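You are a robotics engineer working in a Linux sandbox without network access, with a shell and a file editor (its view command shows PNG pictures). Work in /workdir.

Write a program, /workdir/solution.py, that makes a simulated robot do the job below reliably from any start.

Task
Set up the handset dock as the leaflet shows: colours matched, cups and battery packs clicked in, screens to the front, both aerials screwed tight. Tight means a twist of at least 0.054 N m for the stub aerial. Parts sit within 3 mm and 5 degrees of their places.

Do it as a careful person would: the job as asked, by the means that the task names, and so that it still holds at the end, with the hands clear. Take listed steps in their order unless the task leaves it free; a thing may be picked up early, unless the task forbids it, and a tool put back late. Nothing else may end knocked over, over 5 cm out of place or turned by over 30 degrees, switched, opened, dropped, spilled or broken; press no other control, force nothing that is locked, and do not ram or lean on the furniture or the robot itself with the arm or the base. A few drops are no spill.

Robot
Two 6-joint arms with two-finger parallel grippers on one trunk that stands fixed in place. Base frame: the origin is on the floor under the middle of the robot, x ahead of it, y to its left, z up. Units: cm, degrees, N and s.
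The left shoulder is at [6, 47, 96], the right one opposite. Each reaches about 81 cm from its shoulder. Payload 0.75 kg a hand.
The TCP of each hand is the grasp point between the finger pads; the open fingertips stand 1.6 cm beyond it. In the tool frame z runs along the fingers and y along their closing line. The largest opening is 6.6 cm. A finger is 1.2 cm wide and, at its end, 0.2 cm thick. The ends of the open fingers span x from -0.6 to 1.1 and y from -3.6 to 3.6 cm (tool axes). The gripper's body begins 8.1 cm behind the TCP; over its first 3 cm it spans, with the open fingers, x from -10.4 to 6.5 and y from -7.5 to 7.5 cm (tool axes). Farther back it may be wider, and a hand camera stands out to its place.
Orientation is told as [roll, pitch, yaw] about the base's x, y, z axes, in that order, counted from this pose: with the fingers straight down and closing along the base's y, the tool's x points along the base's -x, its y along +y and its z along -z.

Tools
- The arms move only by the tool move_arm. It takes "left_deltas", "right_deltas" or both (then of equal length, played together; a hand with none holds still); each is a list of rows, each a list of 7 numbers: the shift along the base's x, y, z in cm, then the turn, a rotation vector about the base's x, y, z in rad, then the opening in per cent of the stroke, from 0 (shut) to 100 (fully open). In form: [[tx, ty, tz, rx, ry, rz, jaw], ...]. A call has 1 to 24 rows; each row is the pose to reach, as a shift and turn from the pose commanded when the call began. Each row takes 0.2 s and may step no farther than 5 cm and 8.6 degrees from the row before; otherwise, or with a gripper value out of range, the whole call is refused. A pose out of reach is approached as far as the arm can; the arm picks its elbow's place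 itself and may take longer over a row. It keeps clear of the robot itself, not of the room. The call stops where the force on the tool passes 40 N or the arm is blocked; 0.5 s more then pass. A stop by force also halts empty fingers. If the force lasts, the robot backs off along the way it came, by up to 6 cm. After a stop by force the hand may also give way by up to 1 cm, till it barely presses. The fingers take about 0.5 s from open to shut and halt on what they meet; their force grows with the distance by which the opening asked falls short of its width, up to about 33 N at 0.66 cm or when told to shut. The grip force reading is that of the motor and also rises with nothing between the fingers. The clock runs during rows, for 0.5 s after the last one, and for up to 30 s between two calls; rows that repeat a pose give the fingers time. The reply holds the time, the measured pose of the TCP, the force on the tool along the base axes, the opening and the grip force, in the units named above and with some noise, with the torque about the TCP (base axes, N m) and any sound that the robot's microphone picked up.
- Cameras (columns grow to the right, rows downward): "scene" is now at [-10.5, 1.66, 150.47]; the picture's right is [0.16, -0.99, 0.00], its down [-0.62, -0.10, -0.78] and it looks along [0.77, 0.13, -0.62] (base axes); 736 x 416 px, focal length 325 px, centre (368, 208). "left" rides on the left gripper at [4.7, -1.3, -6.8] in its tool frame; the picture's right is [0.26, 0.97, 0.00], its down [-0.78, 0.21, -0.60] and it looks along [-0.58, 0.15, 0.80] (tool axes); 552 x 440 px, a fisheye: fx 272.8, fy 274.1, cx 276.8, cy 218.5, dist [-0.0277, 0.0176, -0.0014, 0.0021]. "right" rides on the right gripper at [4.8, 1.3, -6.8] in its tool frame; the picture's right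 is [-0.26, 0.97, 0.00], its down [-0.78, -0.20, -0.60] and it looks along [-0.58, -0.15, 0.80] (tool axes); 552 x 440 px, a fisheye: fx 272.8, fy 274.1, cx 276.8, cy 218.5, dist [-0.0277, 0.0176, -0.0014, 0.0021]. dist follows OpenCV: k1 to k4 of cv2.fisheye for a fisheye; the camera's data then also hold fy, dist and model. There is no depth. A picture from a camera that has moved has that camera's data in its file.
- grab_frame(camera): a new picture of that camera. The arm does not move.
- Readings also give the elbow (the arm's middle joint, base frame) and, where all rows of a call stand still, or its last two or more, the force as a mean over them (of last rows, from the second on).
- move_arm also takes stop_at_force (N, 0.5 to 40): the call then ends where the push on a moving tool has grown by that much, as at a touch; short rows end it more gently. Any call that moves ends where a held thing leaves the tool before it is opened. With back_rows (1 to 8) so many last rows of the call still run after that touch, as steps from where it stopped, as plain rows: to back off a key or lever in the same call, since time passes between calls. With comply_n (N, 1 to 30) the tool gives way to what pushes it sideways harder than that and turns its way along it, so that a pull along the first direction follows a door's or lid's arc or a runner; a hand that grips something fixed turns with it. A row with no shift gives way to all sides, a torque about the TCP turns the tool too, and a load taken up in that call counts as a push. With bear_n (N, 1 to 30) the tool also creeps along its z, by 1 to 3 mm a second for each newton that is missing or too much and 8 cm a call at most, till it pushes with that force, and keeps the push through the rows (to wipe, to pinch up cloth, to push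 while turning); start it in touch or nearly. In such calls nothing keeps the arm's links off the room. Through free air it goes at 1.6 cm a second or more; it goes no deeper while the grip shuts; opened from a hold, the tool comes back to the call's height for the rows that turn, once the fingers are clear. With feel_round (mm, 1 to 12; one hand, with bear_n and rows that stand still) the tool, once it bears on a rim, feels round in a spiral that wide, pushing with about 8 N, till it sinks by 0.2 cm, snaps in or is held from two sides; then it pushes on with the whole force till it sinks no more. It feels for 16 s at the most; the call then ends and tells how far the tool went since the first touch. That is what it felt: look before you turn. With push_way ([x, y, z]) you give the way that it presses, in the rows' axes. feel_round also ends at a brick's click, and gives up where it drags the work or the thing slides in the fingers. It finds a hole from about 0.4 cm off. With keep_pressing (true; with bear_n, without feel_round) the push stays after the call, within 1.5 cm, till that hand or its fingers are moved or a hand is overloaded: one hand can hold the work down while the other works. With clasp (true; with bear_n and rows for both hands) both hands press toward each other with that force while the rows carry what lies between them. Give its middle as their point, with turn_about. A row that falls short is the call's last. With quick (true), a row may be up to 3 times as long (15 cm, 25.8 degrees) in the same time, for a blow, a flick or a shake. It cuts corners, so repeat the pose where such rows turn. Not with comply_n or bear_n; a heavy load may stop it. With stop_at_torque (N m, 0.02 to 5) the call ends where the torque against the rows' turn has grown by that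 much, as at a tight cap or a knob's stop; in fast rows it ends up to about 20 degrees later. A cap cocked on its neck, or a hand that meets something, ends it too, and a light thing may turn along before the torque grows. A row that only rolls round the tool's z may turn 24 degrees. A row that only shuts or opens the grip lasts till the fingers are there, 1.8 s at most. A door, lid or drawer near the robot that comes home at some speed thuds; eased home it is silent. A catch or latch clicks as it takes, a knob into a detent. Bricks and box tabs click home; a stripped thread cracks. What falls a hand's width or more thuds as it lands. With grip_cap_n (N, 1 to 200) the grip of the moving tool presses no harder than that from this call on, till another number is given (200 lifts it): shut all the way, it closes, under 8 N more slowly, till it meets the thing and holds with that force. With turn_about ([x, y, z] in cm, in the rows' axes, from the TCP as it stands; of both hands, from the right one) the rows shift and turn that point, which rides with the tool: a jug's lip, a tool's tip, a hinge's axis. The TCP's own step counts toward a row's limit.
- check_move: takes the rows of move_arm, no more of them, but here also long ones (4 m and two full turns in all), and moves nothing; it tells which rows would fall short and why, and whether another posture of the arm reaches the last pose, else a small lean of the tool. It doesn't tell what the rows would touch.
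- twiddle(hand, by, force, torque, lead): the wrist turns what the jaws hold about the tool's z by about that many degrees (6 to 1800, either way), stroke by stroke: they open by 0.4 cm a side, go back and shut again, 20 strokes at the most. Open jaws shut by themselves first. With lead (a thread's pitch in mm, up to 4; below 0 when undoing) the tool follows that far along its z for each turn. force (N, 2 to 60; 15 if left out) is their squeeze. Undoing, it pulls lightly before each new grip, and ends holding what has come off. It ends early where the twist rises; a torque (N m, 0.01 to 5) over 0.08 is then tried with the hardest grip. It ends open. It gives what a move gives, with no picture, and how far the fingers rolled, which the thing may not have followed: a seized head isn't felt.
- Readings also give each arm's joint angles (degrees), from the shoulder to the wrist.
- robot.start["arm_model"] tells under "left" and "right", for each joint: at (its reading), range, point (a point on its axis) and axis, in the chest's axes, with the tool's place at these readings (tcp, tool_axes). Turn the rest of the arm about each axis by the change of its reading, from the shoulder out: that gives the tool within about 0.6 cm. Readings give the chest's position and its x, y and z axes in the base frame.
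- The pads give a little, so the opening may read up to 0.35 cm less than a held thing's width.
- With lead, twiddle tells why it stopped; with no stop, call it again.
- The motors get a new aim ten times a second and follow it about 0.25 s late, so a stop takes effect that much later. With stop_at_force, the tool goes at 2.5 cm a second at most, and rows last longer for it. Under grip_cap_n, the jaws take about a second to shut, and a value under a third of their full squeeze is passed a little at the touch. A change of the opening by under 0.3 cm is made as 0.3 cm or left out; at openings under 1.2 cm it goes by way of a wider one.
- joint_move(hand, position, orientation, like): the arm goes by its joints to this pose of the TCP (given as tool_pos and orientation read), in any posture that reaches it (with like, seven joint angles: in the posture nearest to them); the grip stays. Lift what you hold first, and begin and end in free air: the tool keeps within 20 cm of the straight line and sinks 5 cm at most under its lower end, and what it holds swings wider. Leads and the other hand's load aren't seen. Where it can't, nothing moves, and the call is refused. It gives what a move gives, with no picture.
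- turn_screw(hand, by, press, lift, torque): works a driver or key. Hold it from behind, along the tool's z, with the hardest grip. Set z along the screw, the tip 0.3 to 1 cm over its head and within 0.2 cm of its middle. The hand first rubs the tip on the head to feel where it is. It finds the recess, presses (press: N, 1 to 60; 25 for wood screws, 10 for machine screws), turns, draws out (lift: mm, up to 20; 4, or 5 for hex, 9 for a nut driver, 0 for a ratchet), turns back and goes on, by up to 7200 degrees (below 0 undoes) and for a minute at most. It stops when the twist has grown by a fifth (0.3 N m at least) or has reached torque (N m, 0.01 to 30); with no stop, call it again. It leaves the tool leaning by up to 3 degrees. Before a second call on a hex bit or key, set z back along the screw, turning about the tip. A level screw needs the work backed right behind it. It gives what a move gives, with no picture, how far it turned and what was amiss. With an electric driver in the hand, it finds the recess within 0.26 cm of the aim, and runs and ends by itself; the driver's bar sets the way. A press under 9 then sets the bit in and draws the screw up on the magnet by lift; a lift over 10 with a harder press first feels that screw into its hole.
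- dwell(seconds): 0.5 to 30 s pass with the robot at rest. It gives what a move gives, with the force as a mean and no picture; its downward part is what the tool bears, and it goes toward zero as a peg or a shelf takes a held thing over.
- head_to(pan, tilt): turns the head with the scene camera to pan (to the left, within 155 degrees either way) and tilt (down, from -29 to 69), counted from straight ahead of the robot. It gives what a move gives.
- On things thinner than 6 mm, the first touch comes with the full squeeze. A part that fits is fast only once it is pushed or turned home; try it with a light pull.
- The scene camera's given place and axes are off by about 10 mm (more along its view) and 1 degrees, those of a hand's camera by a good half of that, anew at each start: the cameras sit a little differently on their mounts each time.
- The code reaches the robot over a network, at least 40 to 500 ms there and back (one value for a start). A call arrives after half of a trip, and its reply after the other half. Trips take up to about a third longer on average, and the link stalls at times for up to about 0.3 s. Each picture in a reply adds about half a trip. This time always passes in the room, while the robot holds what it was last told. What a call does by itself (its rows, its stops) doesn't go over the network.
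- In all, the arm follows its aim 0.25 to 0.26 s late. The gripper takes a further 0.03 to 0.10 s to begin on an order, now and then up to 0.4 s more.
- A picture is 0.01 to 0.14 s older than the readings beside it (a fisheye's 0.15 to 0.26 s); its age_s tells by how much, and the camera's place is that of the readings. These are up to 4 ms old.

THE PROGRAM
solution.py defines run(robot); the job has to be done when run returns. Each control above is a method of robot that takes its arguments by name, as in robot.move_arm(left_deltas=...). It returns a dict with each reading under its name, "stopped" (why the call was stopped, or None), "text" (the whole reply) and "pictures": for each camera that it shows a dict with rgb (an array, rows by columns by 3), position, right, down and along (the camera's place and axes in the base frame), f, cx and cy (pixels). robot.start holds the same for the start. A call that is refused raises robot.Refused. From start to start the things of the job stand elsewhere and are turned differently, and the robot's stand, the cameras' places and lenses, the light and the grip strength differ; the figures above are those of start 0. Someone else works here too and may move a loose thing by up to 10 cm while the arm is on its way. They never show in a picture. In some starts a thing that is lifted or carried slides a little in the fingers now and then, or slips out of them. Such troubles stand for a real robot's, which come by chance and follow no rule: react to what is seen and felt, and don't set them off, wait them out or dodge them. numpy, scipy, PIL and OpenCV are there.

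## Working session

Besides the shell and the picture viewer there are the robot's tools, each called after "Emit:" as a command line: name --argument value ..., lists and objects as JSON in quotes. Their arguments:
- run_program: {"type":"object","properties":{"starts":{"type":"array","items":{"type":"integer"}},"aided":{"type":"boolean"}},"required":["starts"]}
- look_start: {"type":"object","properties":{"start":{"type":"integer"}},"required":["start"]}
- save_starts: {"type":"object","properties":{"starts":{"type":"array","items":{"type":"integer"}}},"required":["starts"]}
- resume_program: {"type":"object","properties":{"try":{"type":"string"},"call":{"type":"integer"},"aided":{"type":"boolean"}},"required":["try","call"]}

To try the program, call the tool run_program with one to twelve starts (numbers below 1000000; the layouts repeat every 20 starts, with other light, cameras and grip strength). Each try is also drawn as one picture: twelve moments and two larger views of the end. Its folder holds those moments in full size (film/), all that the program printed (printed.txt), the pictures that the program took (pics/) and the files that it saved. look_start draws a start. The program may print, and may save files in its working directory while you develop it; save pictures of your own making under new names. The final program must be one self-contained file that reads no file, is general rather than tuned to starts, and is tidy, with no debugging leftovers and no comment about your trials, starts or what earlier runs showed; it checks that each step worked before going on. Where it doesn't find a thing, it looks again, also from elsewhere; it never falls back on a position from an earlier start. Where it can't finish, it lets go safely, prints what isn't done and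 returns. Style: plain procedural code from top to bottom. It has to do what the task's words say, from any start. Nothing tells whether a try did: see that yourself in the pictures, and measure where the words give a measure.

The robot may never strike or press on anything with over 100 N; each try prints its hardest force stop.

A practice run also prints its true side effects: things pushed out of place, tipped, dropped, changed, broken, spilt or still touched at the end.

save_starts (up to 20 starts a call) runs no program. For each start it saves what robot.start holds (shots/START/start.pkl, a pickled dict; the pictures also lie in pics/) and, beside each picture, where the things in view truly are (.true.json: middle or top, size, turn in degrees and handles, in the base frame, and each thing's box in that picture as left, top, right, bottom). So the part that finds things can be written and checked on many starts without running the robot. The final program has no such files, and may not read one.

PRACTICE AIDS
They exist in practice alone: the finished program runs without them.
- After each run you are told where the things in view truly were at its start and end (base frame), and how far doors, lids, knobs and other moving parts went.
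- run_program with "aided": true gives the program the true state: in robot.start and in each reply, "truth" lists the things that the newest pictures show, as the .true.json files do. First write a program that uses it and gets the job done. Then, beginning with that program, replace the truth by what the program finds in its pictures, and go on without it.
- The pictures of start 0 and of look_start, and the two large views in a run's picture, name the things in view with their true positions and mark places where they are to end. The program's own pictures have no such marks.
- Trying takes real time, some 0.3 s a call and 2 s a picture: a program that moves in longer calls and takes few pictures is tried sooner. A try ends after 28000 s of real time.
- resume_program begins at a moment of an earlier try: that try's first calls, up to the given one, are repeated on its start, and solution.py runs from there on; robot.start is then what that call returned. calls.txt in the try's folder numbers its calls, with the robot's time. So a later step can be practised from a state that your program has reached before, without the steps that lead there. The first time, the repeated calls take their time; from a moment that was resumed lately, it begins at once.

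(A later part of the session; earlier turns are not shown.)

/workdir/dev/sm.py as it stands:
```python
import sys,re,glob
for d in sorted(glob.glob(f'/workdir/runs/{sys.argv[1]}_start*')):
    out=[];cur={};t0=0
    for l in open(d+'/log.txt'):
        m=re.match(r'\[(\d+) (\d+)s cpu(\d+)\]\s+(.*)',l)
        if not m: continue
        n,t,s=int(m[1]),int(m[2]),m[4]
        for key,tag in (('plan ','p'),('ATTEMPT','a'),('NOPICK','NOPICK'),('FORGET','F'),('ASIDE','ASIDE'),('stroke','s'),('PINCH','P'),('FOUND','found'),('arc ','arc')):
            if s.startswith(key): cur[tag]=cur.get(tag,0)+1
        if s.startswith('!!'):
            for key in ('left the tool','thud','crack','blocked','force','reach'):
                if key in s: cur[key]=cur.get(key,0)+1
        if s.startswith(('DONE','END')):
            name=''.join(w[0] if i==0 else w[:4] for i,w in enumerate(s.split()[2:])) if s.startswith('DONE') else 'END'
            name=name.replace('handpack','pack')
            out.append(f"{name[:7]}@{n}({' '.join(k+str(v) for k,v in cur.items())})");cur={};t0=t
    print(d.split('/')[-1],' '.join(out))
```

Emit:
run_program --starts '[61,62,64,65,70,71,73,74,75,76,77,79]' --aided true

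```text
start 61: the program ran to its end; ended at 2062 s after 999 calls; force stops 0; side effects: none; picture: runs/027_start61/film.png
truly, at the start (base frame, cm): blue handset middle [49.0, 21.5, 76.9], turned -88.0 degrees; blue stylus middle [36.2, -44.9, 81.0], turned -90.0 degrees; green handset middle [49.0, 30.0, 76.9], turned -92.0 degrees; green stylus middle [36.2, -33.9, 81.0], turned -90.0 degrees; yellow handset middle [49.0, 13.0, 76.9], turned -89.0 degrees; yellow stylus middle [36.2, -39.4, 81.0], turned -90.0 degrees; blue cup middle [53.0, -44.0, 77.7], turned -86.0 degrees; battery pack middle [34.5, 16.0, 76.5], turned -93.0 degrees; green cup middle [53.0, -33.5, 77.7], turned -93.0 degrees; battery pack middle [34.5, 8.0, 76.5], turned -88.0 degrees; yellow cup middle [44.5, -39.5, 77.7], turned -88.0 degrees; battery pack middle [34.5, 0.0, 76.5], turned -86.0 degrees; stub aerial middle [43.5, -31.5, 80.2], turned -90.0 degrees; stub aerial middle [43.5, -47.5, 80.2], turned -90.0 degrees; charging dock middle [46.5, -9.0, 77.6], turned -90.0 degrees; dock board middle [43.0, -9.0, 76.4], turned -90.0 degrees
truly, at the end (base frame, cm): blue handset middle [42.4, 2.1, 85.1], turned 100.0 degrees; blue stylus middle [39.4, -3.7, 81.3], turned 168.0 degrees; green handset middle [44.0, -7.7, 85.1], turned 100.0 degrees; green stylus middle [41.7, -13.5, 81.3], turned -24.0 degrees; yellow handset middle [45.8, -17.5, 85.1], turned 100.0 degrees; yellow stylus middle [43.4, -23.3, 81.3], turned 156.0 degrees; blue cup middle [42.3, 2.2, 79.9], turned -80.0 degrees; battery pack middle [45.3, -7.4, 85.8], turned 100.0 degrees; green cup middle [44.0, -7.7, 79.9], turned -80.0 degrees; battery pack middle [43.6, 2.3, 85.8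], turned 100.0 degrees; yellow cup middle [45.7, -17.5, 79.9], turned -80.0 degrees; battery pack middle [47.0, -17.3, 85.8], turned 100.0 degrees; stub aerial middle [46.0, 6.7, 83.4], turned -37.0 degrees; stub aerial middle [51.1, -22.5, 83.4], turned -16.0 degrees; teal t-shirt middle [37.1, -68.6, 78.7], its own corners (two of the hem, then the upper outer ends) [[37.1, -76.6, 75.2], [36.0, -69.2, 75.1], [46.5, -63.7, 75.1], [28.9, -74.0, 75.1]], the middle of its top edge [38.4, -60.2, 75.5], 19% lying open; washcloth middle [58.0, -64.8, 77.2], its own corners [[56.9, -69.6, 75.3], [64.1, -60.8, 75.3], [54.6, -62.7, 78.9], [48.7, -71.8, 75.3]], 28% lying open
truly, parts that move: left drawer of the table slides from 0 (shut) to 310 (open) mm: 0 at the start, 0 to 0 on the way, 0 at the end; right drawer of the table slides from 0 (shut) to 310 (open) mm: 0 at the start, 0 to 0 on the way, 0 at the end
The dock is set up.

start 62: the program ran to its end; ended at 1785 s after 911 calls; force stops 0; side effects: none; picture: runs/027_start62/film.png
truly, at the start (base frame, cm): blue handset middle [44.0, 31.5, 76.9], turned -88.0 degrees; blue stylus middle [31.2, -34.9, 81.0], turned -90.0 degrees; green handset middle [44.0, 40.0, 76.9], turned -92.0 degrees; green stylus middle [31.2, -23.9, 81.0], turned -90.0 degrees; yellow handset middle [44.0, 23.0, 76.9], turned -89.0 degrees; yellow stylus middle [31.2, -29.4, 81.0], turned -90.0 degrees; blue cup middle [48.0, -34.0, 77.7], turned -86.0 degrees; battery pack middle [29.5, 26.0, 76.5], turned -93.0 degrees; green cup middle [48.0, -23.5, 77.7], turned -93.0 degrees; battery pack middle [29.5, 18.0, 76.5], turned -88.0 degrees; yellow cup middle [39.5, -29.5, 77.7], turned -88.0 degrees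; battery pack middle [29.5, 10.0, 76.5], turned -86.0 degrees; stub aerial middle [38.5, -21.5, 80.2], turned -90.0 degrees; stub aerial middle [38.5, -37.5, 80.2], turned -90.0 degrees; charging dock middle [41.5, 1.0, 77.6], turned -90.0 degrees; dock board middle [38.0, 1.0, 76.4], turned -90.0 degrees
truly, at the end (base frame, cm): blue handset middle [41.4, 11.9, 85.1], turned 90.0 degrees; blue stylus middle [38.0, 7.1, 81.3], turned -3.0 degrees; green handset middle [41.3, 2.0, 85.1], turned 90.0 degrees; green stylus middle [37.4, -3.1, 81.3], turned -48.0 degrees; yellow handset middle [41.3, -8.0, 85.1], turned 90.0 degrees; yellow stylus middle [37.8, -13.0, 81.3], turned 126.0 degrees; blue cup middle [41.4, 12.0, 79.9], turned -91.0 degrees; green cup middle [41.3, 2.0, 79.9], turned -90.0 degrees; yellow cup middle [41.2, -8.0, 79.9], turned -90.0 degrees; battery pack middle [42.6, -8.0, 85.8], turned 90.0 degrees; stub aerial middle [45.8, 15.8, 83.4], turned -138.0 degrees; stub aerial middle [45.6, -13.8, 83.4], turned -113.0 degrees; teal t-shirt middle [32.1, -58.6, 78.7], its own corners (two of the hem, then the upper outer ends) [[32.0, -66.6, 75.2], [31.0, -59.2, 75.1], [41.4, -53.7, 75.1], [23.8, -64.0, 75.1]], the middle of its top edge [33.4, -50.2, 75.5], 19% lying open; washcloth middle [53.0, -54.8, 77.2], its own corners [[51.9, -59.6, 75.3], [59.1, -50.8, 75.3], [49.6, -52.7, 78.9], [43.7, -61.8, 75.3]], 28% lying open
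The dock is set up.

start 64: the program ran to its end; ended at 1651 s after 924 calls; force stops 0; side effects: none; picture: runs/027_start64/film.png
truly, at the start (base frame, cm): blue handset middle [44.0, 31.5, 76.9], turned -88.0 degrees; blue stylus middle [31.2, -34.9, 81.0], turned -90.0 degrees; green handset middle [44.0, 40.0, 76.9], turned -92.0 degrees; green stylus middle [31.2, -23.9, 81.0], turned -90.0 degrees; yellow handset middle [44.0, 23.0, 76.9], turned -89.0 degrees; yellow stylus middle [31.2, -29.4, 81.0], turned -90.0 degrees; blue cup middle [48.0, -34.0, 77.7], turned -86.0 degrees; battery pack middle [29.6, 27.8, 76.5], turned -114.0 degrees; green cup middle [48.0, -23.5, 77.7], turned -93.0 degrees; battery pack middle [29.5, 18.0, 76.5], turned -88.0 degrees; yellow cup middle [39.5, -29.5, 77.7], turned -88.0 degrees; battery pack middle [29.5, 10.0, 76.5], turned -86.0 degrees; stub aerial middle [38.5, -21.5, 80.2], turned -90.0 degrees; stub aerial middle [38.5, -37.5, 80.2], turned -90.0 degrees; charging dock middle [41.5, 1.0, 77.6], turned -90.0 degrees; dock board middle [38.0, 1.0, 76.4], turned -90.0 degrees
truly, at the end (base frame, cm): blue handset middle [41.5, 11.9, 85.1], turned 90.0 degrees; blue stylus middle [38.1, 7.2, 81.3], turned 155.0 degrees; green handset middle [41.5, 2.0, 85.1], turned 90.0 degrees; green stylus middle [37.9, -3.0, 81.3], turned -42.0 degrees; yellow handset middle [41.4, -8.0, 85.1], turned 90.0 degrees; yellow stylus middle [37.7, -13.0, 81.3], turned -34.0 degrees; blue cup middle [41.5, 12.0, 79.9], turned -90.0 degrees; battery pack middle [42.8, 2.0, 85.8], turned 90.0 degrees; green cup middle [41.5, 2.0, 79.9], turned -90.0 degrees; yellow cup middle [41.4, -8.0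, 79.9], turned -90.0 degrees; battery pack middle [42.7, -8.0, 85.8], turned 90.0 degrees; stub aerial middle [45.9, 15.7, 83.4], turned -143.0 degrees; stub aerial middle [45.8, -13.9, 83.4], turned -11.0 degrees; teal t-shirt middle [32.1, -58.6, 78.7], its own corners (two of the hem, then the upper outer ends) [[32.1, -66.6, 75.2], [31.0, -59.2, 75.1], [41.5, -53.7, 75.1], [23.9, -64.0, 75.1]], the middle of its top edge [33.4, -50.2, 75.5], 19% lying open; washcloth middle [53.0, -54.8, 77.2], its own corners [[51.9, -59.6, 75.3], [59.1, -50.8, 75.3], [49.6, -52.7, 78.9], [43.7, -61.8, 75.3]], 28% lying open
The dock is set up.

start 65: the program ran to its end; ended at 1857 s after 999 calls; force stops 0; side effects: none; picture: runs/027_start65/film.png
truly, at the start (base frame, cm): blue handset middle [49.0, 36.5, 76.9], turned -88.0 degrees; blue stylus middle [36.2, -29.9, 81.0], turned -90.0 degrees; green handset middle [49.0, 45.0, 76.9], turned -92.0 degrees; green stylus middle [36.2, -18.9, 81.0], turned -90.0 degrees; yellow handset middle [49.0, 28.0, 76.9], turned -89.0 degrees; yellow stylus middle [36.2, -24.4, 81.0], turned -90.0 degrees; blue cup middle [53.0, -29.0, 77.7], turned -86.0 degrees; battery pack middle [33.5, 32.3, 76.5], turned 85.0 degrees; green cup middle [53.0, -18.5, 77.7], turned -93.0 degrees; battery pack middle [34.5, 23.0, 76.5], turned -88.0 degrees; yellow cup middle [43.9, -26.4, 77.7], turned 20.0 degrees; battery pack middle [34.5, 15.0, 76.5], turned -86.0 degrees; stub aerial middle [43.5, -16.5, 80.2], turned -90.0 degrees; stub aerial middle [43.5, -32.5, 80.2], turned -90.0 degrees; dock board middle [43.0, 6.0, 76.4], turned -90.0 degrees; charging dock middle [46.5, 6.0, 77.6], turned -90.0 degrees
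truly, at the end (base frame, cm): blue handset middle [46.0, 16.7, 85.1], turned 91.0 degrees; blue stylus middle [42.7, 12.0, 81.3], turned -145.0 degrees; green handset middle [46.1, 6.8, 85.1], turned 91.0 degrees; green stylus middle [42.6, 1.4, 81.3], turned -55.0 degrees; yellow handset middle [46.3, -3.2, 85.1], turned 91.0 degrees; yellow stylus middle [43.1, -8.0, 81.3], turned -55.0 degrees; blue cup middle [46.0, 16.8, 79.9], turned -89.0 degrees; battery pack middle [47.5, 6.8, 85.8], turned 91.0 degrees; green cup middle [46.2, 6.8, 79.9], turned -89.0 degrees; yellow cup middle [46.3, -3.2, 79.9], turned -89.0 degrees; battery pack middle [47.6, -3.2, 85.8], turned 91.0 degrees; stub aerial middle [50.3, 20.7, 83.4], turned -139.0 degrees; stub aerial middle [50.9, -8.9, 83.4], turned -62.0 degrees; teal t-shirt middle [37.1, -53.6, 78.7], its own corners (two of the hem, then the upper outer ends) [[37.1, -61.6, 75.2], [36.0, -54.2, 75.1], [46.5, -48.7, 75.1], [28.9, -59.0, 75.1]], the middle of its top edge [38.4, -45.2, 75.5], 19% lying open; washcloth middle [58.0, -49.8, 77.2], its own corners [[56.9, -54.6, 75.3], [64.1, -45.8, 75.3], [54.6, -47.7, 78.9], [48.7, -56.8, 75.3]], 28% lying open
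truly, parts that move: left drawer of the table slides from 0 (shut) to 310 (open) mm: 0 at the start, 0 to 0 on the way, 0 at the end; right drawer of the table slides from 0 (shut) to 310 (open) mm: 0 at the start, 0 to 0 on the way, 0 at the end; brown mailer left front ear turns from 90 (shut) to 0 (open) degrees: -0 at the start, -0 to -0 on the way, -0 at the end
The dock is set up.

start 70: the program ran to its end; ended at 1546 s after 883 calls; force stops 0; side effects: none; picture: runs/027_start70/film.png
truly, at the start (base frame, cm): blue handset middle [49.0, 36.5, 76.9], turned -88.0 degrees; blue stylus middle [36.2, -29.9, 81.0], turned -90.0 degrees; green handset middle [49.0, 45.0, 76.9], turned -92.0 degrees; green stylus middle [36.2, -18.9, 81.0], turned -90.0 degrees; yellow handset middle [49.0, 28.0, 76.9], turned -89.0 degrees; yellow stylus middle [36.2, -24.4, 81.0], turned -90.0 degrees; blue cup middle [53.0, -29.0, 77.7], turned -86.0 degrees; battery pack middle [34.5, 31.0, 76.5], turned -93.0 degrees; green cup middle [53.0, -18.5, 77.7], turned -93.0 degrees; battery pack middle [34.5, 23.0, 76.5], turned -88.0 degrees; yellow cup middle [44.5, -24.5, 77.7], turned -88.0 degrees; battery pack middle [34.5, 15.0, 76.5], turned -86.0 degrees; stub aerial middle [43.5, -16.5, 80.2], turned -90.0 degrees; stub aerial middle [43.5, -32.5, 80.2], turned -90.0 degrees; charging dock middle [46.5, 6.0, 77.6], turned -90.0 degrees; dock board middle [43.0, 6.0, 76.4], turned -90.0 degrees
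truly, at the end (base frame, cm): blue handset middle [45.7, 16.8, 85.1], turned 93.0 degrees; blue stylus middle [42.3, 11.7, 81.3], turned -140.0 degrees; green handset middle [46.1, 6.9, 85.1], turned 93.0 degrees; green stylus middle [42.5, 1.5, 81.3], turned -53.0 degrees; yellow handset middle [46.6, -3.0, 85.1], turned 93.0 degrees; yellow stylus middle [43.5, -8.5, 81.3], turned -171.0 degrees; blue cup middle [45.7, 16.9, 79.9], turned -87.0 degrees; green cup middle [46.1, 6.9, 79.9], turned -87.0 degrees; yellow cup middle [46.6, -3.1, 79.9], turned -87.0 degrees; battery pack middle [47.9, -3.0, 85.8], turned 93.0 degrees; stub aerial middle [49.9, 20.9, 83.4], turned -126.0 degrees; stub aerial middle [51.3, -8.7, 83.4], turned -56.0 degrees; teal t-shirt middle [37.1, -53.6, 78.7], its own corners (two of the hem, then the upper outer ends) [[37.1, -61.6, 75.2], [36.0, -54.2, 75.1], [46.5, -48.7, 75.1], [28.9, -59.0, 75.1]], the middle of its top edge [38.4, -45.2, 75.5], 19% lying open; washcloth middle [58.0, -49.8, 77.2], its own corners [[56.9, -54.6, 75.3], [64.1, -45.8, 75.3], [54.6, -47.7, 78.9], [48.7, -56.8, 75.3]], 28% lying open
truly, parts that move: left drawer of the table slides from 0 (shut) to 310 (open) mm: 0 at the start, 0 to 0 on the way, 0 at the end; right drawer of the table slides from 0 (shut) to 310 (open) mm: 0 at the start, 0 to 0 on the way, 0 at the end
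The dock is set up.

start 71: the program ran to its end; ended at 2287 s after 1444 calls; force stops 0; side effects: none; picture: runs/027_start71/film.png
truly, at the start (base frame, cm): blue handset middle [59.0, 26.5, 76.9], turned -88.0 degrees; blue stylus middle [46.2, -39.9, 81.0], turned -90.0 degrees; green handset middle [57.7, 36.3, 76.9], turned 103.0 degrees; green stylus middle [46.2, -28.9, 81.0], turned -90.0 degrees; yellow handset middle [59.0, 18.0, 76.9], turned -89.0 degrees; yellow stylus middle [46.2, -34.4, 81.0], turned -90.0 degrees; blue cup middle [63.0, -39.0, 77.7], turned -86.0 degrees; battery pack middle [44.5, 21.0, 76.5], turned -93.0 degrees; green cup middle [63.0, -28.5, 77.7], turned -93.0 degrees; battery pack middle [44.5, 13.0, 76.5], turned -88.0 degrees; yellow cup middle [54.5, -34.5, 77.7], turned -88.0 degrees; battery pack middle [44.5, 5.0, 76.5], turned -86.0 degrees; stub aerial middle [53.5, -26.5, 80.2], turned -90.0 degrees; stub aerial middle [53.5, -42.5, 80.2], turned -90.0 degrees; dock board middle [53.0, -4.0, 76.4], turned -90.0 degrees; charging dock middle [56.5, -4.0, 77.6], turned -90.0 degrees
truly, at the end (base frame, cm): blue handset middle [56.1, 7.0, 85.1], turned 91.0 degrees; blue stylus middle [52.9, 2.3, 81.3], turned -146.0 degrees; green handset middle [56.2, -2.9, 85.1], turned 90.0 degrees; green stylus middle [52.5, -8.2, 81.3], turned -78.0 degrees; yellow handset middle [56.4, -12.9, 85.1], turned 91.0 degrees; yellow stylus middle [53.1, -18.2, 81.3], turned -79.0 degrees; blue cup middle [56.2, 7.1, 79.9], turned -89.0 degrees; battery pack middle [57.6, -2.9, 85.8], turned 90.0 degrees; green cup middle [56.3, -2.9, 79.9], turned -89.0 degrees; battery pack middle [57.4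, 7.0, 85.8], turned 91.0 degrees; yellow cup middle [56.4, -12.9, 79.9], turned -89.0 degrees; battery pack middle [57.7, -12.8, 85.8], turned 91.0 degrees; stub aerial middle [60.5, 10.9, 83.4], turned -66.0 degrees; stub aerial middle [60.9, -18.7, 83.4], turned -64.0 degrees; teal t-shirt middle [47.1, -63.6, 78.7], its own corners (two of the hem, then the upper outer ends) [[47.0, -71.6, 75.2], [45.9, -64.2, 75.1], [56.4, -58.7, 75.1], [38.8, -69.0, 75.1]], the middle of its top edge [48.4, -55.3, 75.5], 19% lying open
truly, parts that move: left drawer of the table slides from 0 (shut) to 310 (open) mm: 0 at the start, 0 to 0 on the way, 0 at the end; right drawer of the table slides from 0 (shut) to 310 (open) mm: 0 at the start, 0 to 0 on the way, 0 at the end
The dock is set up.

start 73: the program ran to its end; ended at 1711 s after 965 calls; force stops 0; side effects: none; picture: runs/027_start73/film.png
truly, at the start (base frame, cm): blue handset middle [49.0, 26.5, 76.9], turned -88.0 degrees; blue stylus middle [36.2, -39.9, 81.0], turned -90.0 degrees; green handset middle [49.0, 35.0, 76.9], turned -92.0 degrees; green stylus middle [36.2, -28.9, 81.0], turned -90.0 degrees; yellow handset middle [49.0, 18.0, 76.9], turned -89.0 degrees; yellow stylus middle [36.2, -34.4, 81.0], turned -90.0 degrees; blue cup middle [53.0, -39.0, 77.7], turned -86.0 degrees; battery pack middle [34.5, 21.0, 76.5], turned -93.0 degrees; green cup middle [53.0, -28.5, 77.7], turned -93.0 degrees; battery pack middle [34.5, 13.0, 76.5], turned -88.0 degrees; yellow cup middle [45.8, -34.3, 77.7], turned -112.0 degrees; battery pack middle [34.5, 5.0, 76.5], turned -86.0 degrees; stub aerial middle [43.5, -26.5, 80.2], turned -90.0 degrees; stub aerial middle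 [43.5, -42.5, 80.2], turned -90.0 degrees; charging dock middle [46.5, -4.0, 77.6], turned -90.0 degrees; dock board middle [43.0, -4.0, 76.4], turned -90.0 degrees
truly, at the end (base frame, cm): blue handset middle [44.4, 7.4, 85.1], turned 96.0 degrees; blue stylus middle [41.5, 2.5, 81.3], turned 174.0 degrees; green handset middle [45.3, -2.5, 85.1], turned 95.0 degrees; green stylus middle [41.9, -8.1, 81.3], turned -51.0 degrees; yellow handset middle [46.2, -12.4, 85.1], turned 95.0 degrees; yellow stylus middle [43.3, -17.5, 81.3], turned 151.0 degrees; blue cup middle [44.4, 7.5, 79.9], turned -85.0 degrees; battery pack middle [46.6, -2.3, 85.8], turned 95.0 degrees; green cup middle [45.3, -2.5, 79.9], turned -85.0 degrees; battery pack middle [45.7, 7.5, 85.8], turned 96.0 degrees; yellow cup middle [46.2, -12.5, 79.9], turned -85.0 degrees; battery pack middle [47.5, -12.3, 85.8], turned 95.0 degrees; stub aerial middle [48.5, 11.6, 83.4], turned -100.0 degrees; stub aerial middle [51.1, -17.9, 83.4], turned 16.0 degrees; teal t-shirt middle [37.1, -63.6, 78.7], its own corners (two of the hem, then the upper outer ends) [[37.0, -71.6, 75.2], [35.9, -64.2, 75.1], [46.4, -58.7, 75.1], [28.8, -69.0, 75.1]], the middle of its top edge [38.4, -55.2, 75.5], 19% lying open; washcloth middle [58.0, -59.8, 77.2], its own corners [[56.9, -64.6, 75.3], [64.1, -55.8, 75.3], [54.6, -57.7, 78.9], [48.7, -66.8, 75.3]], 28% lying open
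truly, parts that move: right drawer of the table slides from 0 (shut) to 310 (open) mm: 0 at the start, 0 to 0 on the way, 0 at the end; left drawer of the table slides from 0 (shut) to 310 (open) mm: 0 at the start, 0 to 0 on the way, 0 at the end
The dock is set up.

start 74: the program ran to its end; ended at 2340 s after 1346 calls; force stops 0; side effects: none; picture: runs/027_start74/film.png
truly, at the start (base frame, cm): blue handset middle [59.0, 26.5, 76.9], turned -88.0 degrees; blue stylus middle [46.2, -39.9, 81.0], turned -90.0 degrees; green handset middle [59.0, 35.0, 76.9], turned -92.0 degrees; green stylus middle [46.2, -28.9, 81.0], turned -90.0 degrees; yellow handset middle [59.0, 18.0, 76.9], turned -89.0 degrees; yellow stylus middle [46.2, -34.4, 81.0], turned -90.0 degrees; blue cup middle [63.2, -40.8, 77.7], turned 136.0 degrees; battery pack middle [44.5, 21.0, 76.5], turned -93.0 degrees; green cup middle [63.0, -28.5, 77.7], turned -93.0 degrees; battery pack middle [44.5, 13.0, 76.5], turned -88.0 degrees; yellow cup middle [54.5, -34.5, 77.7], turned -88.0 degrees; battery pack middle [44.5, 5.0, 76.5], turned -86.0 degrees; stub aerial middle [53.5, -26.5, 80.2], turned -90.0 degrees; stub aerial middle [53.5, -42.5, 80.2], turned -90.0 degrees; dock board middle [53.0, -4.0, 76.4], turned -90.0 degrees; charging dock middle [56.5, -4.0, 77.6], turned -90.0 degrees
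truly, at the end (base frame, cm): blue handset middle [56.4, 7.0, 85.1], turned 92.0 degrees; blue stylus middle [53.2, 2.2, 81.3], turned -136.0 degrees; green handset middle [56.8, -2.9, 85.1], turned 91.0 degrees; green stylus middle [53.4, -8.0, 81.3], turned -49.0 degrees; yellow handset middle [57.2, -12.9, 85.1], turned 92.0 degrees; yellow stylus middle [54.1, -18.3, 81.3], turned -54.0 degrees; blue cup middle [56.4, 7.1, 79.9], turned -88.0 degrees; battery pack middle [58.1, -2.9, 85.8], turned 91.0 degrees; green cup middle [56.8, -2.9, 79.9], turned -88.0 degrees; battery pack middle [57.7, 7.1, 85.8], turned 92.0 degrees; yellow cup middle [57.2, -12.9, 79.9], turned -88.0 degrees; battery pack middle [58.5, -12.8, 85.8], turned 92.0 degrees; stub aerial middle [60.7, 11.0, 83.4], turned -108.0 degrees; stub aerial middle [61.8, -18.5, 83.4], turned -62.0 degrees; teal t-shirt middle [47.1, -63.6, 78.7], its own corners (two of the hem, then the upper outer ends) [[47.0, -71.6, 75.2], [45.9, -64.2, 75.1], [56.4, -58.7, 75.1], [38.8, -69.0, 75.1]], the middle of its top edge [48.4, -55.3, 75.5], 19% lying open
truly, parts that move: left drawer of the table slides from 0 (shut) to 310 (open) mm: 0 at the start, 0 to 0 on the way, 0 at the end; right drawer of the table slides from 0 (shut) to 310 (open) mm: 0 at the start, 0 to 0 on the way, 0 at the end
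The dock is set up.

start 75: the program ran to its end; ended at 1844 s after 930 calls; force stops 0; side effects: none; picture: runs/027_start75/film.png
truly, at the start (base frame, cm): blue handset middle [49.0, 36.5, 76.9], turned -88.0 degrees; blue stylus middle [36.2, -29.9, 81.0], turned -90.0 degrees; green handset middle [49.0, 45.0, 76.9], turned -92.0 degrees; green stylus middle [36.2, -18.9, 81.0], turned -90.0 degrees; yellow handset middle [49.0, 28.0, 76.9], turned -89.0 degrees; yellow stylus middle [36.2, -24.4, 81.0], turned -90.0 degrees; blue cup middle [52.7, -31.4, 77.7], turned -150.0 degrees; battery pack middle [34.5, 31.0, 76.5], turned -93.0 degrees; green cup middle [53.0, -18.5, 77.7], turned -93.0 degrees; battery pack middle [32.7, 22.4, 76.5], turned 54.0 degrees; yellow cup middle [43.5, -25.7, 77.7], turned 19.0 degrees; battery pack middle [34.5, 15.0, 76.5], turned -86.0 degrees; stub aerial middle [43.5, -16.5, 80.2], turned -90.0 degrees; stub aerial middle [43.5, -32.5, 80.2], turned -90.0 degrees; charging dock middle [46.5, 6.0, 77.6], turned -90.0 degrees; dock board middle [43.0, 6.0, 76.4], turned -90.0 degrees
truly, at the end (base frame, cm): blue handset middle [46.7, 17.0, 85.1], turned 90.0 degrees; blue stylus middle [43.4, 12.2, 81.3], turned -160.0 degrees; green handset middle [46.7, 7.0, 85.1], turned 90.0 degrees; green stylus middle [43.4, 1.9, 81.3], turned -58.0 degrees; yellow handset middle [46.6, -2.9, 85.1], turned 90.0 degrees; yellow stylus middle [43.3, -8.2, 81.3], turned 101.0 degrees; blue cup middle [46.8, 17.0, 79.9], turned -90.0 degrees; battery pack middle [48.0, 7.0, 85.8], turned 90.0 degrees; green cup middle [46.7, 7.0, 79.9], turned -90.0 degrees; battery pack middle [48.0, 17.0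, 85.8], turned 90.0 degrees; yellow cup middle [46.7, -3.0, 79.9], turned -90.0 degrees; battery pack middle [47.9, -2.9, 85.8], turned 90.0 degrees; stub aerial middle [51.2, 20.8, 83.4], turned -140.0 degrees; stub aerial middle [51.1, -8.8, 83.4], turned -64.0 degrees; teal t-shirt middle [37.1, -53.6, 78.7], its own corners (two of the hem, then the upper outer ends) [[37.1, -61.6, 75.2], [36.0, -54.2, 75.1], [46.5, -48.7, 75.1], [28.9, -59.0, 75.1]], the middle of its top edge [38.4, -45.2, 75.5], 19% lying open; washcloth middle [58.0, -49.8, 77.2], its own corners [[56.9, -54.6, 75.3], [64.1, -45.8, 75.3], [54.6, -47.7, 78.9], [48.7, -56.8, 75.3]], 28% lying open
truly, parts that move: left drawer of the table slides from 0 (shut) to 310 (open) mm: 0 at the start, 0 to 0 on the way, 0 at the end; right drawer of the table slides from 0 (shut) to 310 (open) mm: 0 at the start, 0 to 0 on the way, 0 at the end
The dock is set up.

start 76: the program ran to its end; ended at 1752 s after 1014 calls; force stops 0; side effects: none; picture: runs/027_start76/film.png
truly, at the start (base frame, cm): blue handset middle [49.0, 36.5, 76.9], turned -88.0 degrees; blue stylus middle [36.2, -29.9, 81.0], turned -90.0 degrees; green handset middle [49.0, 45.0, 76.9], turned -92.0 degrees; green stylus middle [36.2, -18.9, 81.0], turned -90.0 degrees; yellow handset middle [49.0, 28.0, 76.9], turned -89.0 degrees; yellow stylus middle [36.2, -24.4, 81.0], turned -90.0 degrees; blue cup middle [53.0, -29.0, 77.7], turned -86.0 degrees; battery pack middle [34.5, 31.0, 76.5], turned -93.0 degrees; green cup middle [53.0, -18.5, 77.7], turned -93.0 degrees; battery pack middle [34.5, 23.0, 76.5], turned -88.0 degrees; yellow cup middle [44.5, -24.5, 77.7], turned -88.0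 degrees; battery pack middle [34.5, 15.0, 76.5], turned -86.0 degrees; stub aerial middle [43.5, -16.5, 80.2], turned -90.0 degrees; stub aerial middle [43.5, -32.5, 80.2], turned -90.0 degrees; charging dock middle [46.5, 6.0, 77.6], turned -90.0 degrees; dock board middle [43.0, 6.0, 76.4], turned -90.0 degrees
truly, at the end (base frame, cm): blue handset middle [45.8, 17.0, 85.1], turned 92.0 degrees; blue stylus middle [42.2, 11.7, 81.3], turned 26.0 degrees; green handset middle [46.1, 7.0, 85.1], turned 93.0 degrees; green stylus middle [43.0, 1.9, 81.3], turned -55.0 degrees; yellow handset middle [46.4, -2.9, 85.1], turned 92.0 degrees; yellow stylus middle [43.3, -8.2, 81.3], turned -66.0 degrees; blue cup middle [45.8, 17.0, 79.9], turned -88.0 degrees; battery pack middle [47.5, 7.1, 85.8], turned 93.0 degrees; green cup middle [46.2, 7.0, 79.9], turned -88.0 degrees; yellow cup middle [46.5, -3.0, 79.9], turned -88.0 degrees; battery pack middle [47.7, -2.9, 85.8], turned 92.0 degrees; stub aerial middle [50.1, 21.0, 83.4], turned -133.0 degrees; stub aerial middle [51.1, -8.6, 83.4], turned -59.0 degrees; teal t-shirt middle [37.1, -53.6, 78.7], its own corners (two of the hem, then the upper outer ends) [[37.1, -61.6, 75.2], [36.0, -54.2, 75.1], [46.5, -48.7, 75.1], [28.9, -59.0, 75.1]], the middle of its top edge [38.4, -45.2, 75.5], 19% lying open; washcloth middle [58.0, -49.8, 77.2], its own corners [[56.9, -54.6, 75.3], [64.1, -45.8, 75.3], [54.6, -47.7, 78.9], [48.7, -56.8, 75.3]], 28% lying open
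truly, parts that move: left drawer of the table slides from 0 (shut) to 310 (open) mm: 0 at the start, 0 to 0 on the way, 0 at the end; right drawer of the table slides from 0 (shut) to 310 (open) mm: 0 at the start, 0 to 0 on the way, 0 at the end
The dock is set up.

start 77: the program ran to its end; ended at 2283 s after 1006 calls; force stops 1, the hardest at 40 N; side effects: none; picture: runs/027_start77/film.png
truly, at the start (base frame, cm): blue handset middle [49.0, 26.5, 76.9], turned -88.0 degrees; blue stylus middle [36.2, -39.9, 81.0], turned -90.0 degrees; green handset middle [49.0, 35.0, 76.9], turned -92.0 degrees; green stylus middle [36.2, -28.9, 81.0], turned -90.0 degrees; yellow handset middle [49.0, 18.0, 76.9], turned -89.0 degrees; yellow stylus middle [36.2, -34.4, 81.0], turned -90.0 degrees; blue cup middle [53.1, -37.3, 77.7], turned 83.0 degrees; battery pack middle [34.5, 21.0, 76.5], turned -93.0 degrees; green cup middle [53.0, -28.5, 77.7], turned -93.0 degrees; battery pack middle [33.1, 13.4, 76.5], turned -90.0 degrees; yellow cup middle [44.5, -34.5, 77.7], turned -88.0 degrees; battery pack middle [34.5, 5.0, 76.5], turned -86.0 degrees; stub aerial middle [43.5, -26.5, 80.2], turned -90.0 degrees; stub aerial middle [43.5, -42.5, 80.2], turned -90.0 degrees; charging dock middle [46.5, -4.0, 77.6], turned -90.0 degrees; dock board middle [43.0, -4.0, 76.4], turned -90.0 degrees
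truly, at the end (base frame, cm): blue handset middle [46.5, 7.0, 85.1], turned 90.0 degrees; blue stylus middle [36.5, -39.5, 80.9], turned -92.0 degrees; green handset middle [46.5, -3.0, 85.1], turned 90.0 degrees; green stylus middle [36.5, -28.6, 80.9], turned -92.0 degrees; yellow handset middle [36.0, -15.9, 79.2], turned 87.0 degrees; yellow stylus middle [36.5, -34.0, 80.9], turned -91.0 degrees; blue cup middle [46.5, 7.0, 79.9], turned -90.0 degrees; battery pack middle [48.3, -3.0, 85.8], turned 90.0 degrees; green cup middle [46.5, -3.0, 79.9], turned -90.0 degrees; yellow cup middle [46.5, -13.0, 79.9], turned -90.0 degrees; battery pack middle [37.3, -16.0, 77.9], turned 87.0 degrees; stub aerial middle [43.5, -26.5, 80.2], turned -90.0 degrees; stub aerial middle [43.5, -42.5, 80.2], turned -90.0 degrees; teal t-shirt middle [37.1, -63.6, 78.7], its own corners (two of the hem, then the upper outer ends) [[37.0, -71.6, 75.2], [35.9, -64.2, 75.1], [46.4, -58.7, 75.1], [28.8, -69.0, 75.1]], the middle of its top edge [38.4, -55.2, 75.5], 19% lying open; washcloth middle [58.0, -59.8, 77.2], its own corners [[56.9, -64.6, 75.3], [64.1, -55.8, 75.3], [54.6, -57.7, 78.9], [48.7, -66.8, 75.3]], 28% lying open
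truly, parts that move: left drawer of the table slides from 0 (shut) to 310 (open) mm: 0 at the start, 0 to 0 on the way, 0 at the end; right drawer of the table slides from 0 (shut) to 310 (open) mm: 0 at the start, 0 to 0 on the way, 0 at the end
Not done: the yellow handset, the green handset's pack, the blue handset's pack, the yellow handset's pack, the green stylus, the blue stylus, the yellow stylus, the left aerial, the right aerial

start 79: the program ran to its end; ended at 1780 s after 845 calls; force stops 0; side effects: none; picture: runs/027_start79/film.png
truly, at the start (base frame, cm): blue handset middle [44.0, 31.5, 76.9], turned -88.0 degrees; blue stylus middle [31.2, -34.9, 81.0], turned -90.0 degrees; green handset middle [44.0, 40.0, 76.9], turned -92.0 degrees; green stylus middle [31.2, -23.9, 81.0], turned -90.0 degrees; yellow handset middle [44.0, 23.0, 76.9], turned -89.0 degrees; yellow stylus middle [31.2, -29.4, 81.0], turned -90.0 degrees; blue cup middle [48.0, -37.2, 77.7], turned -114.0 degrees; battery pack middle [29.5, 26.0, 76.5], turned -93.0 degrees; green cup middle [48.0, -23.5, 77.7], turned -93.0 degrees; battery pack middle [29.5, 18.0, 76.5], turned -88.0 degrees; yellow cup middle [39.7, -31.0, 77.7], turned 54.0 degrees; battery pack middle [29.5, 10.0, 76.5], turned -86.0 degrees; stub aerial middle [38.5, -21.5, 80.2], turned -90.0 degrees; stub aerial middle [38.5, -37.5, 80.2], turned -90.0 degrees; dock board middle [38.0, 1.0, 76.4], turned -90.0 degrees; charging dock middle [41.5, 1.0, 77.6], turned -90.0 degrees
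truly, at the end (base frame, cm): blue handset middle [41.5, 12.0, 85.1], turned 90.0 degrees; blue stylus middle [38.2, 7.1, 81.3], turned 10.0 degrees; green handset middle [41.5, 2.0, 85.1], turned 90.0 degrees; green stylus middle [38.2, -3.0, 81.3], turned -78.0 degrees; yellow handset middle [41.5, -7.9, 85.1], turned 90.0 degrees; yellow stylus middle [38.1, -12.7, 81.3], turned -11.0 degrees; blue cup middle [41.6, 12.0, 79.9], turned -90.0 degrees; battery pack middle [42.8, 2.0, 85.8], turned 90.0 degrees; green cup middle [41.5, 2.0, 79.9], turned -90.0 degrees; yellow cup middle [41.5, -8.0, 79.9], turned -90.0 degrees; battery pack middle [42.8, -8.0, 85.8], turned 90.0 degrees; stub aerial middle [46.0, 15.8, 83.4], turned -122.0 degrees; stub aerial middle [45.8, -13.8, 83.4], turned -17.0 degrees; teal t-shirt middle [32.1, -58.6, 78.7], its own corners (two of the hem, then the upper outer ends) [[32.0, -66.6, 75.2], [31.0, -59.2, 75.1], [41.4, -53.7, 75.1], [23.8, -64.0, 75.1]], the middle of its top edge [33.4, -50.2, 75.5], 19% lying open; washcloth middle [53.0, -54.8, 77.2], its own corners [[51.9, -59.6, 75.3], [59.1, -50.8, 75.3], [49.6, -52.7, 78.9], [43.7, -61.8, 75.3]], 28% lying open
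The dock is set up.
```

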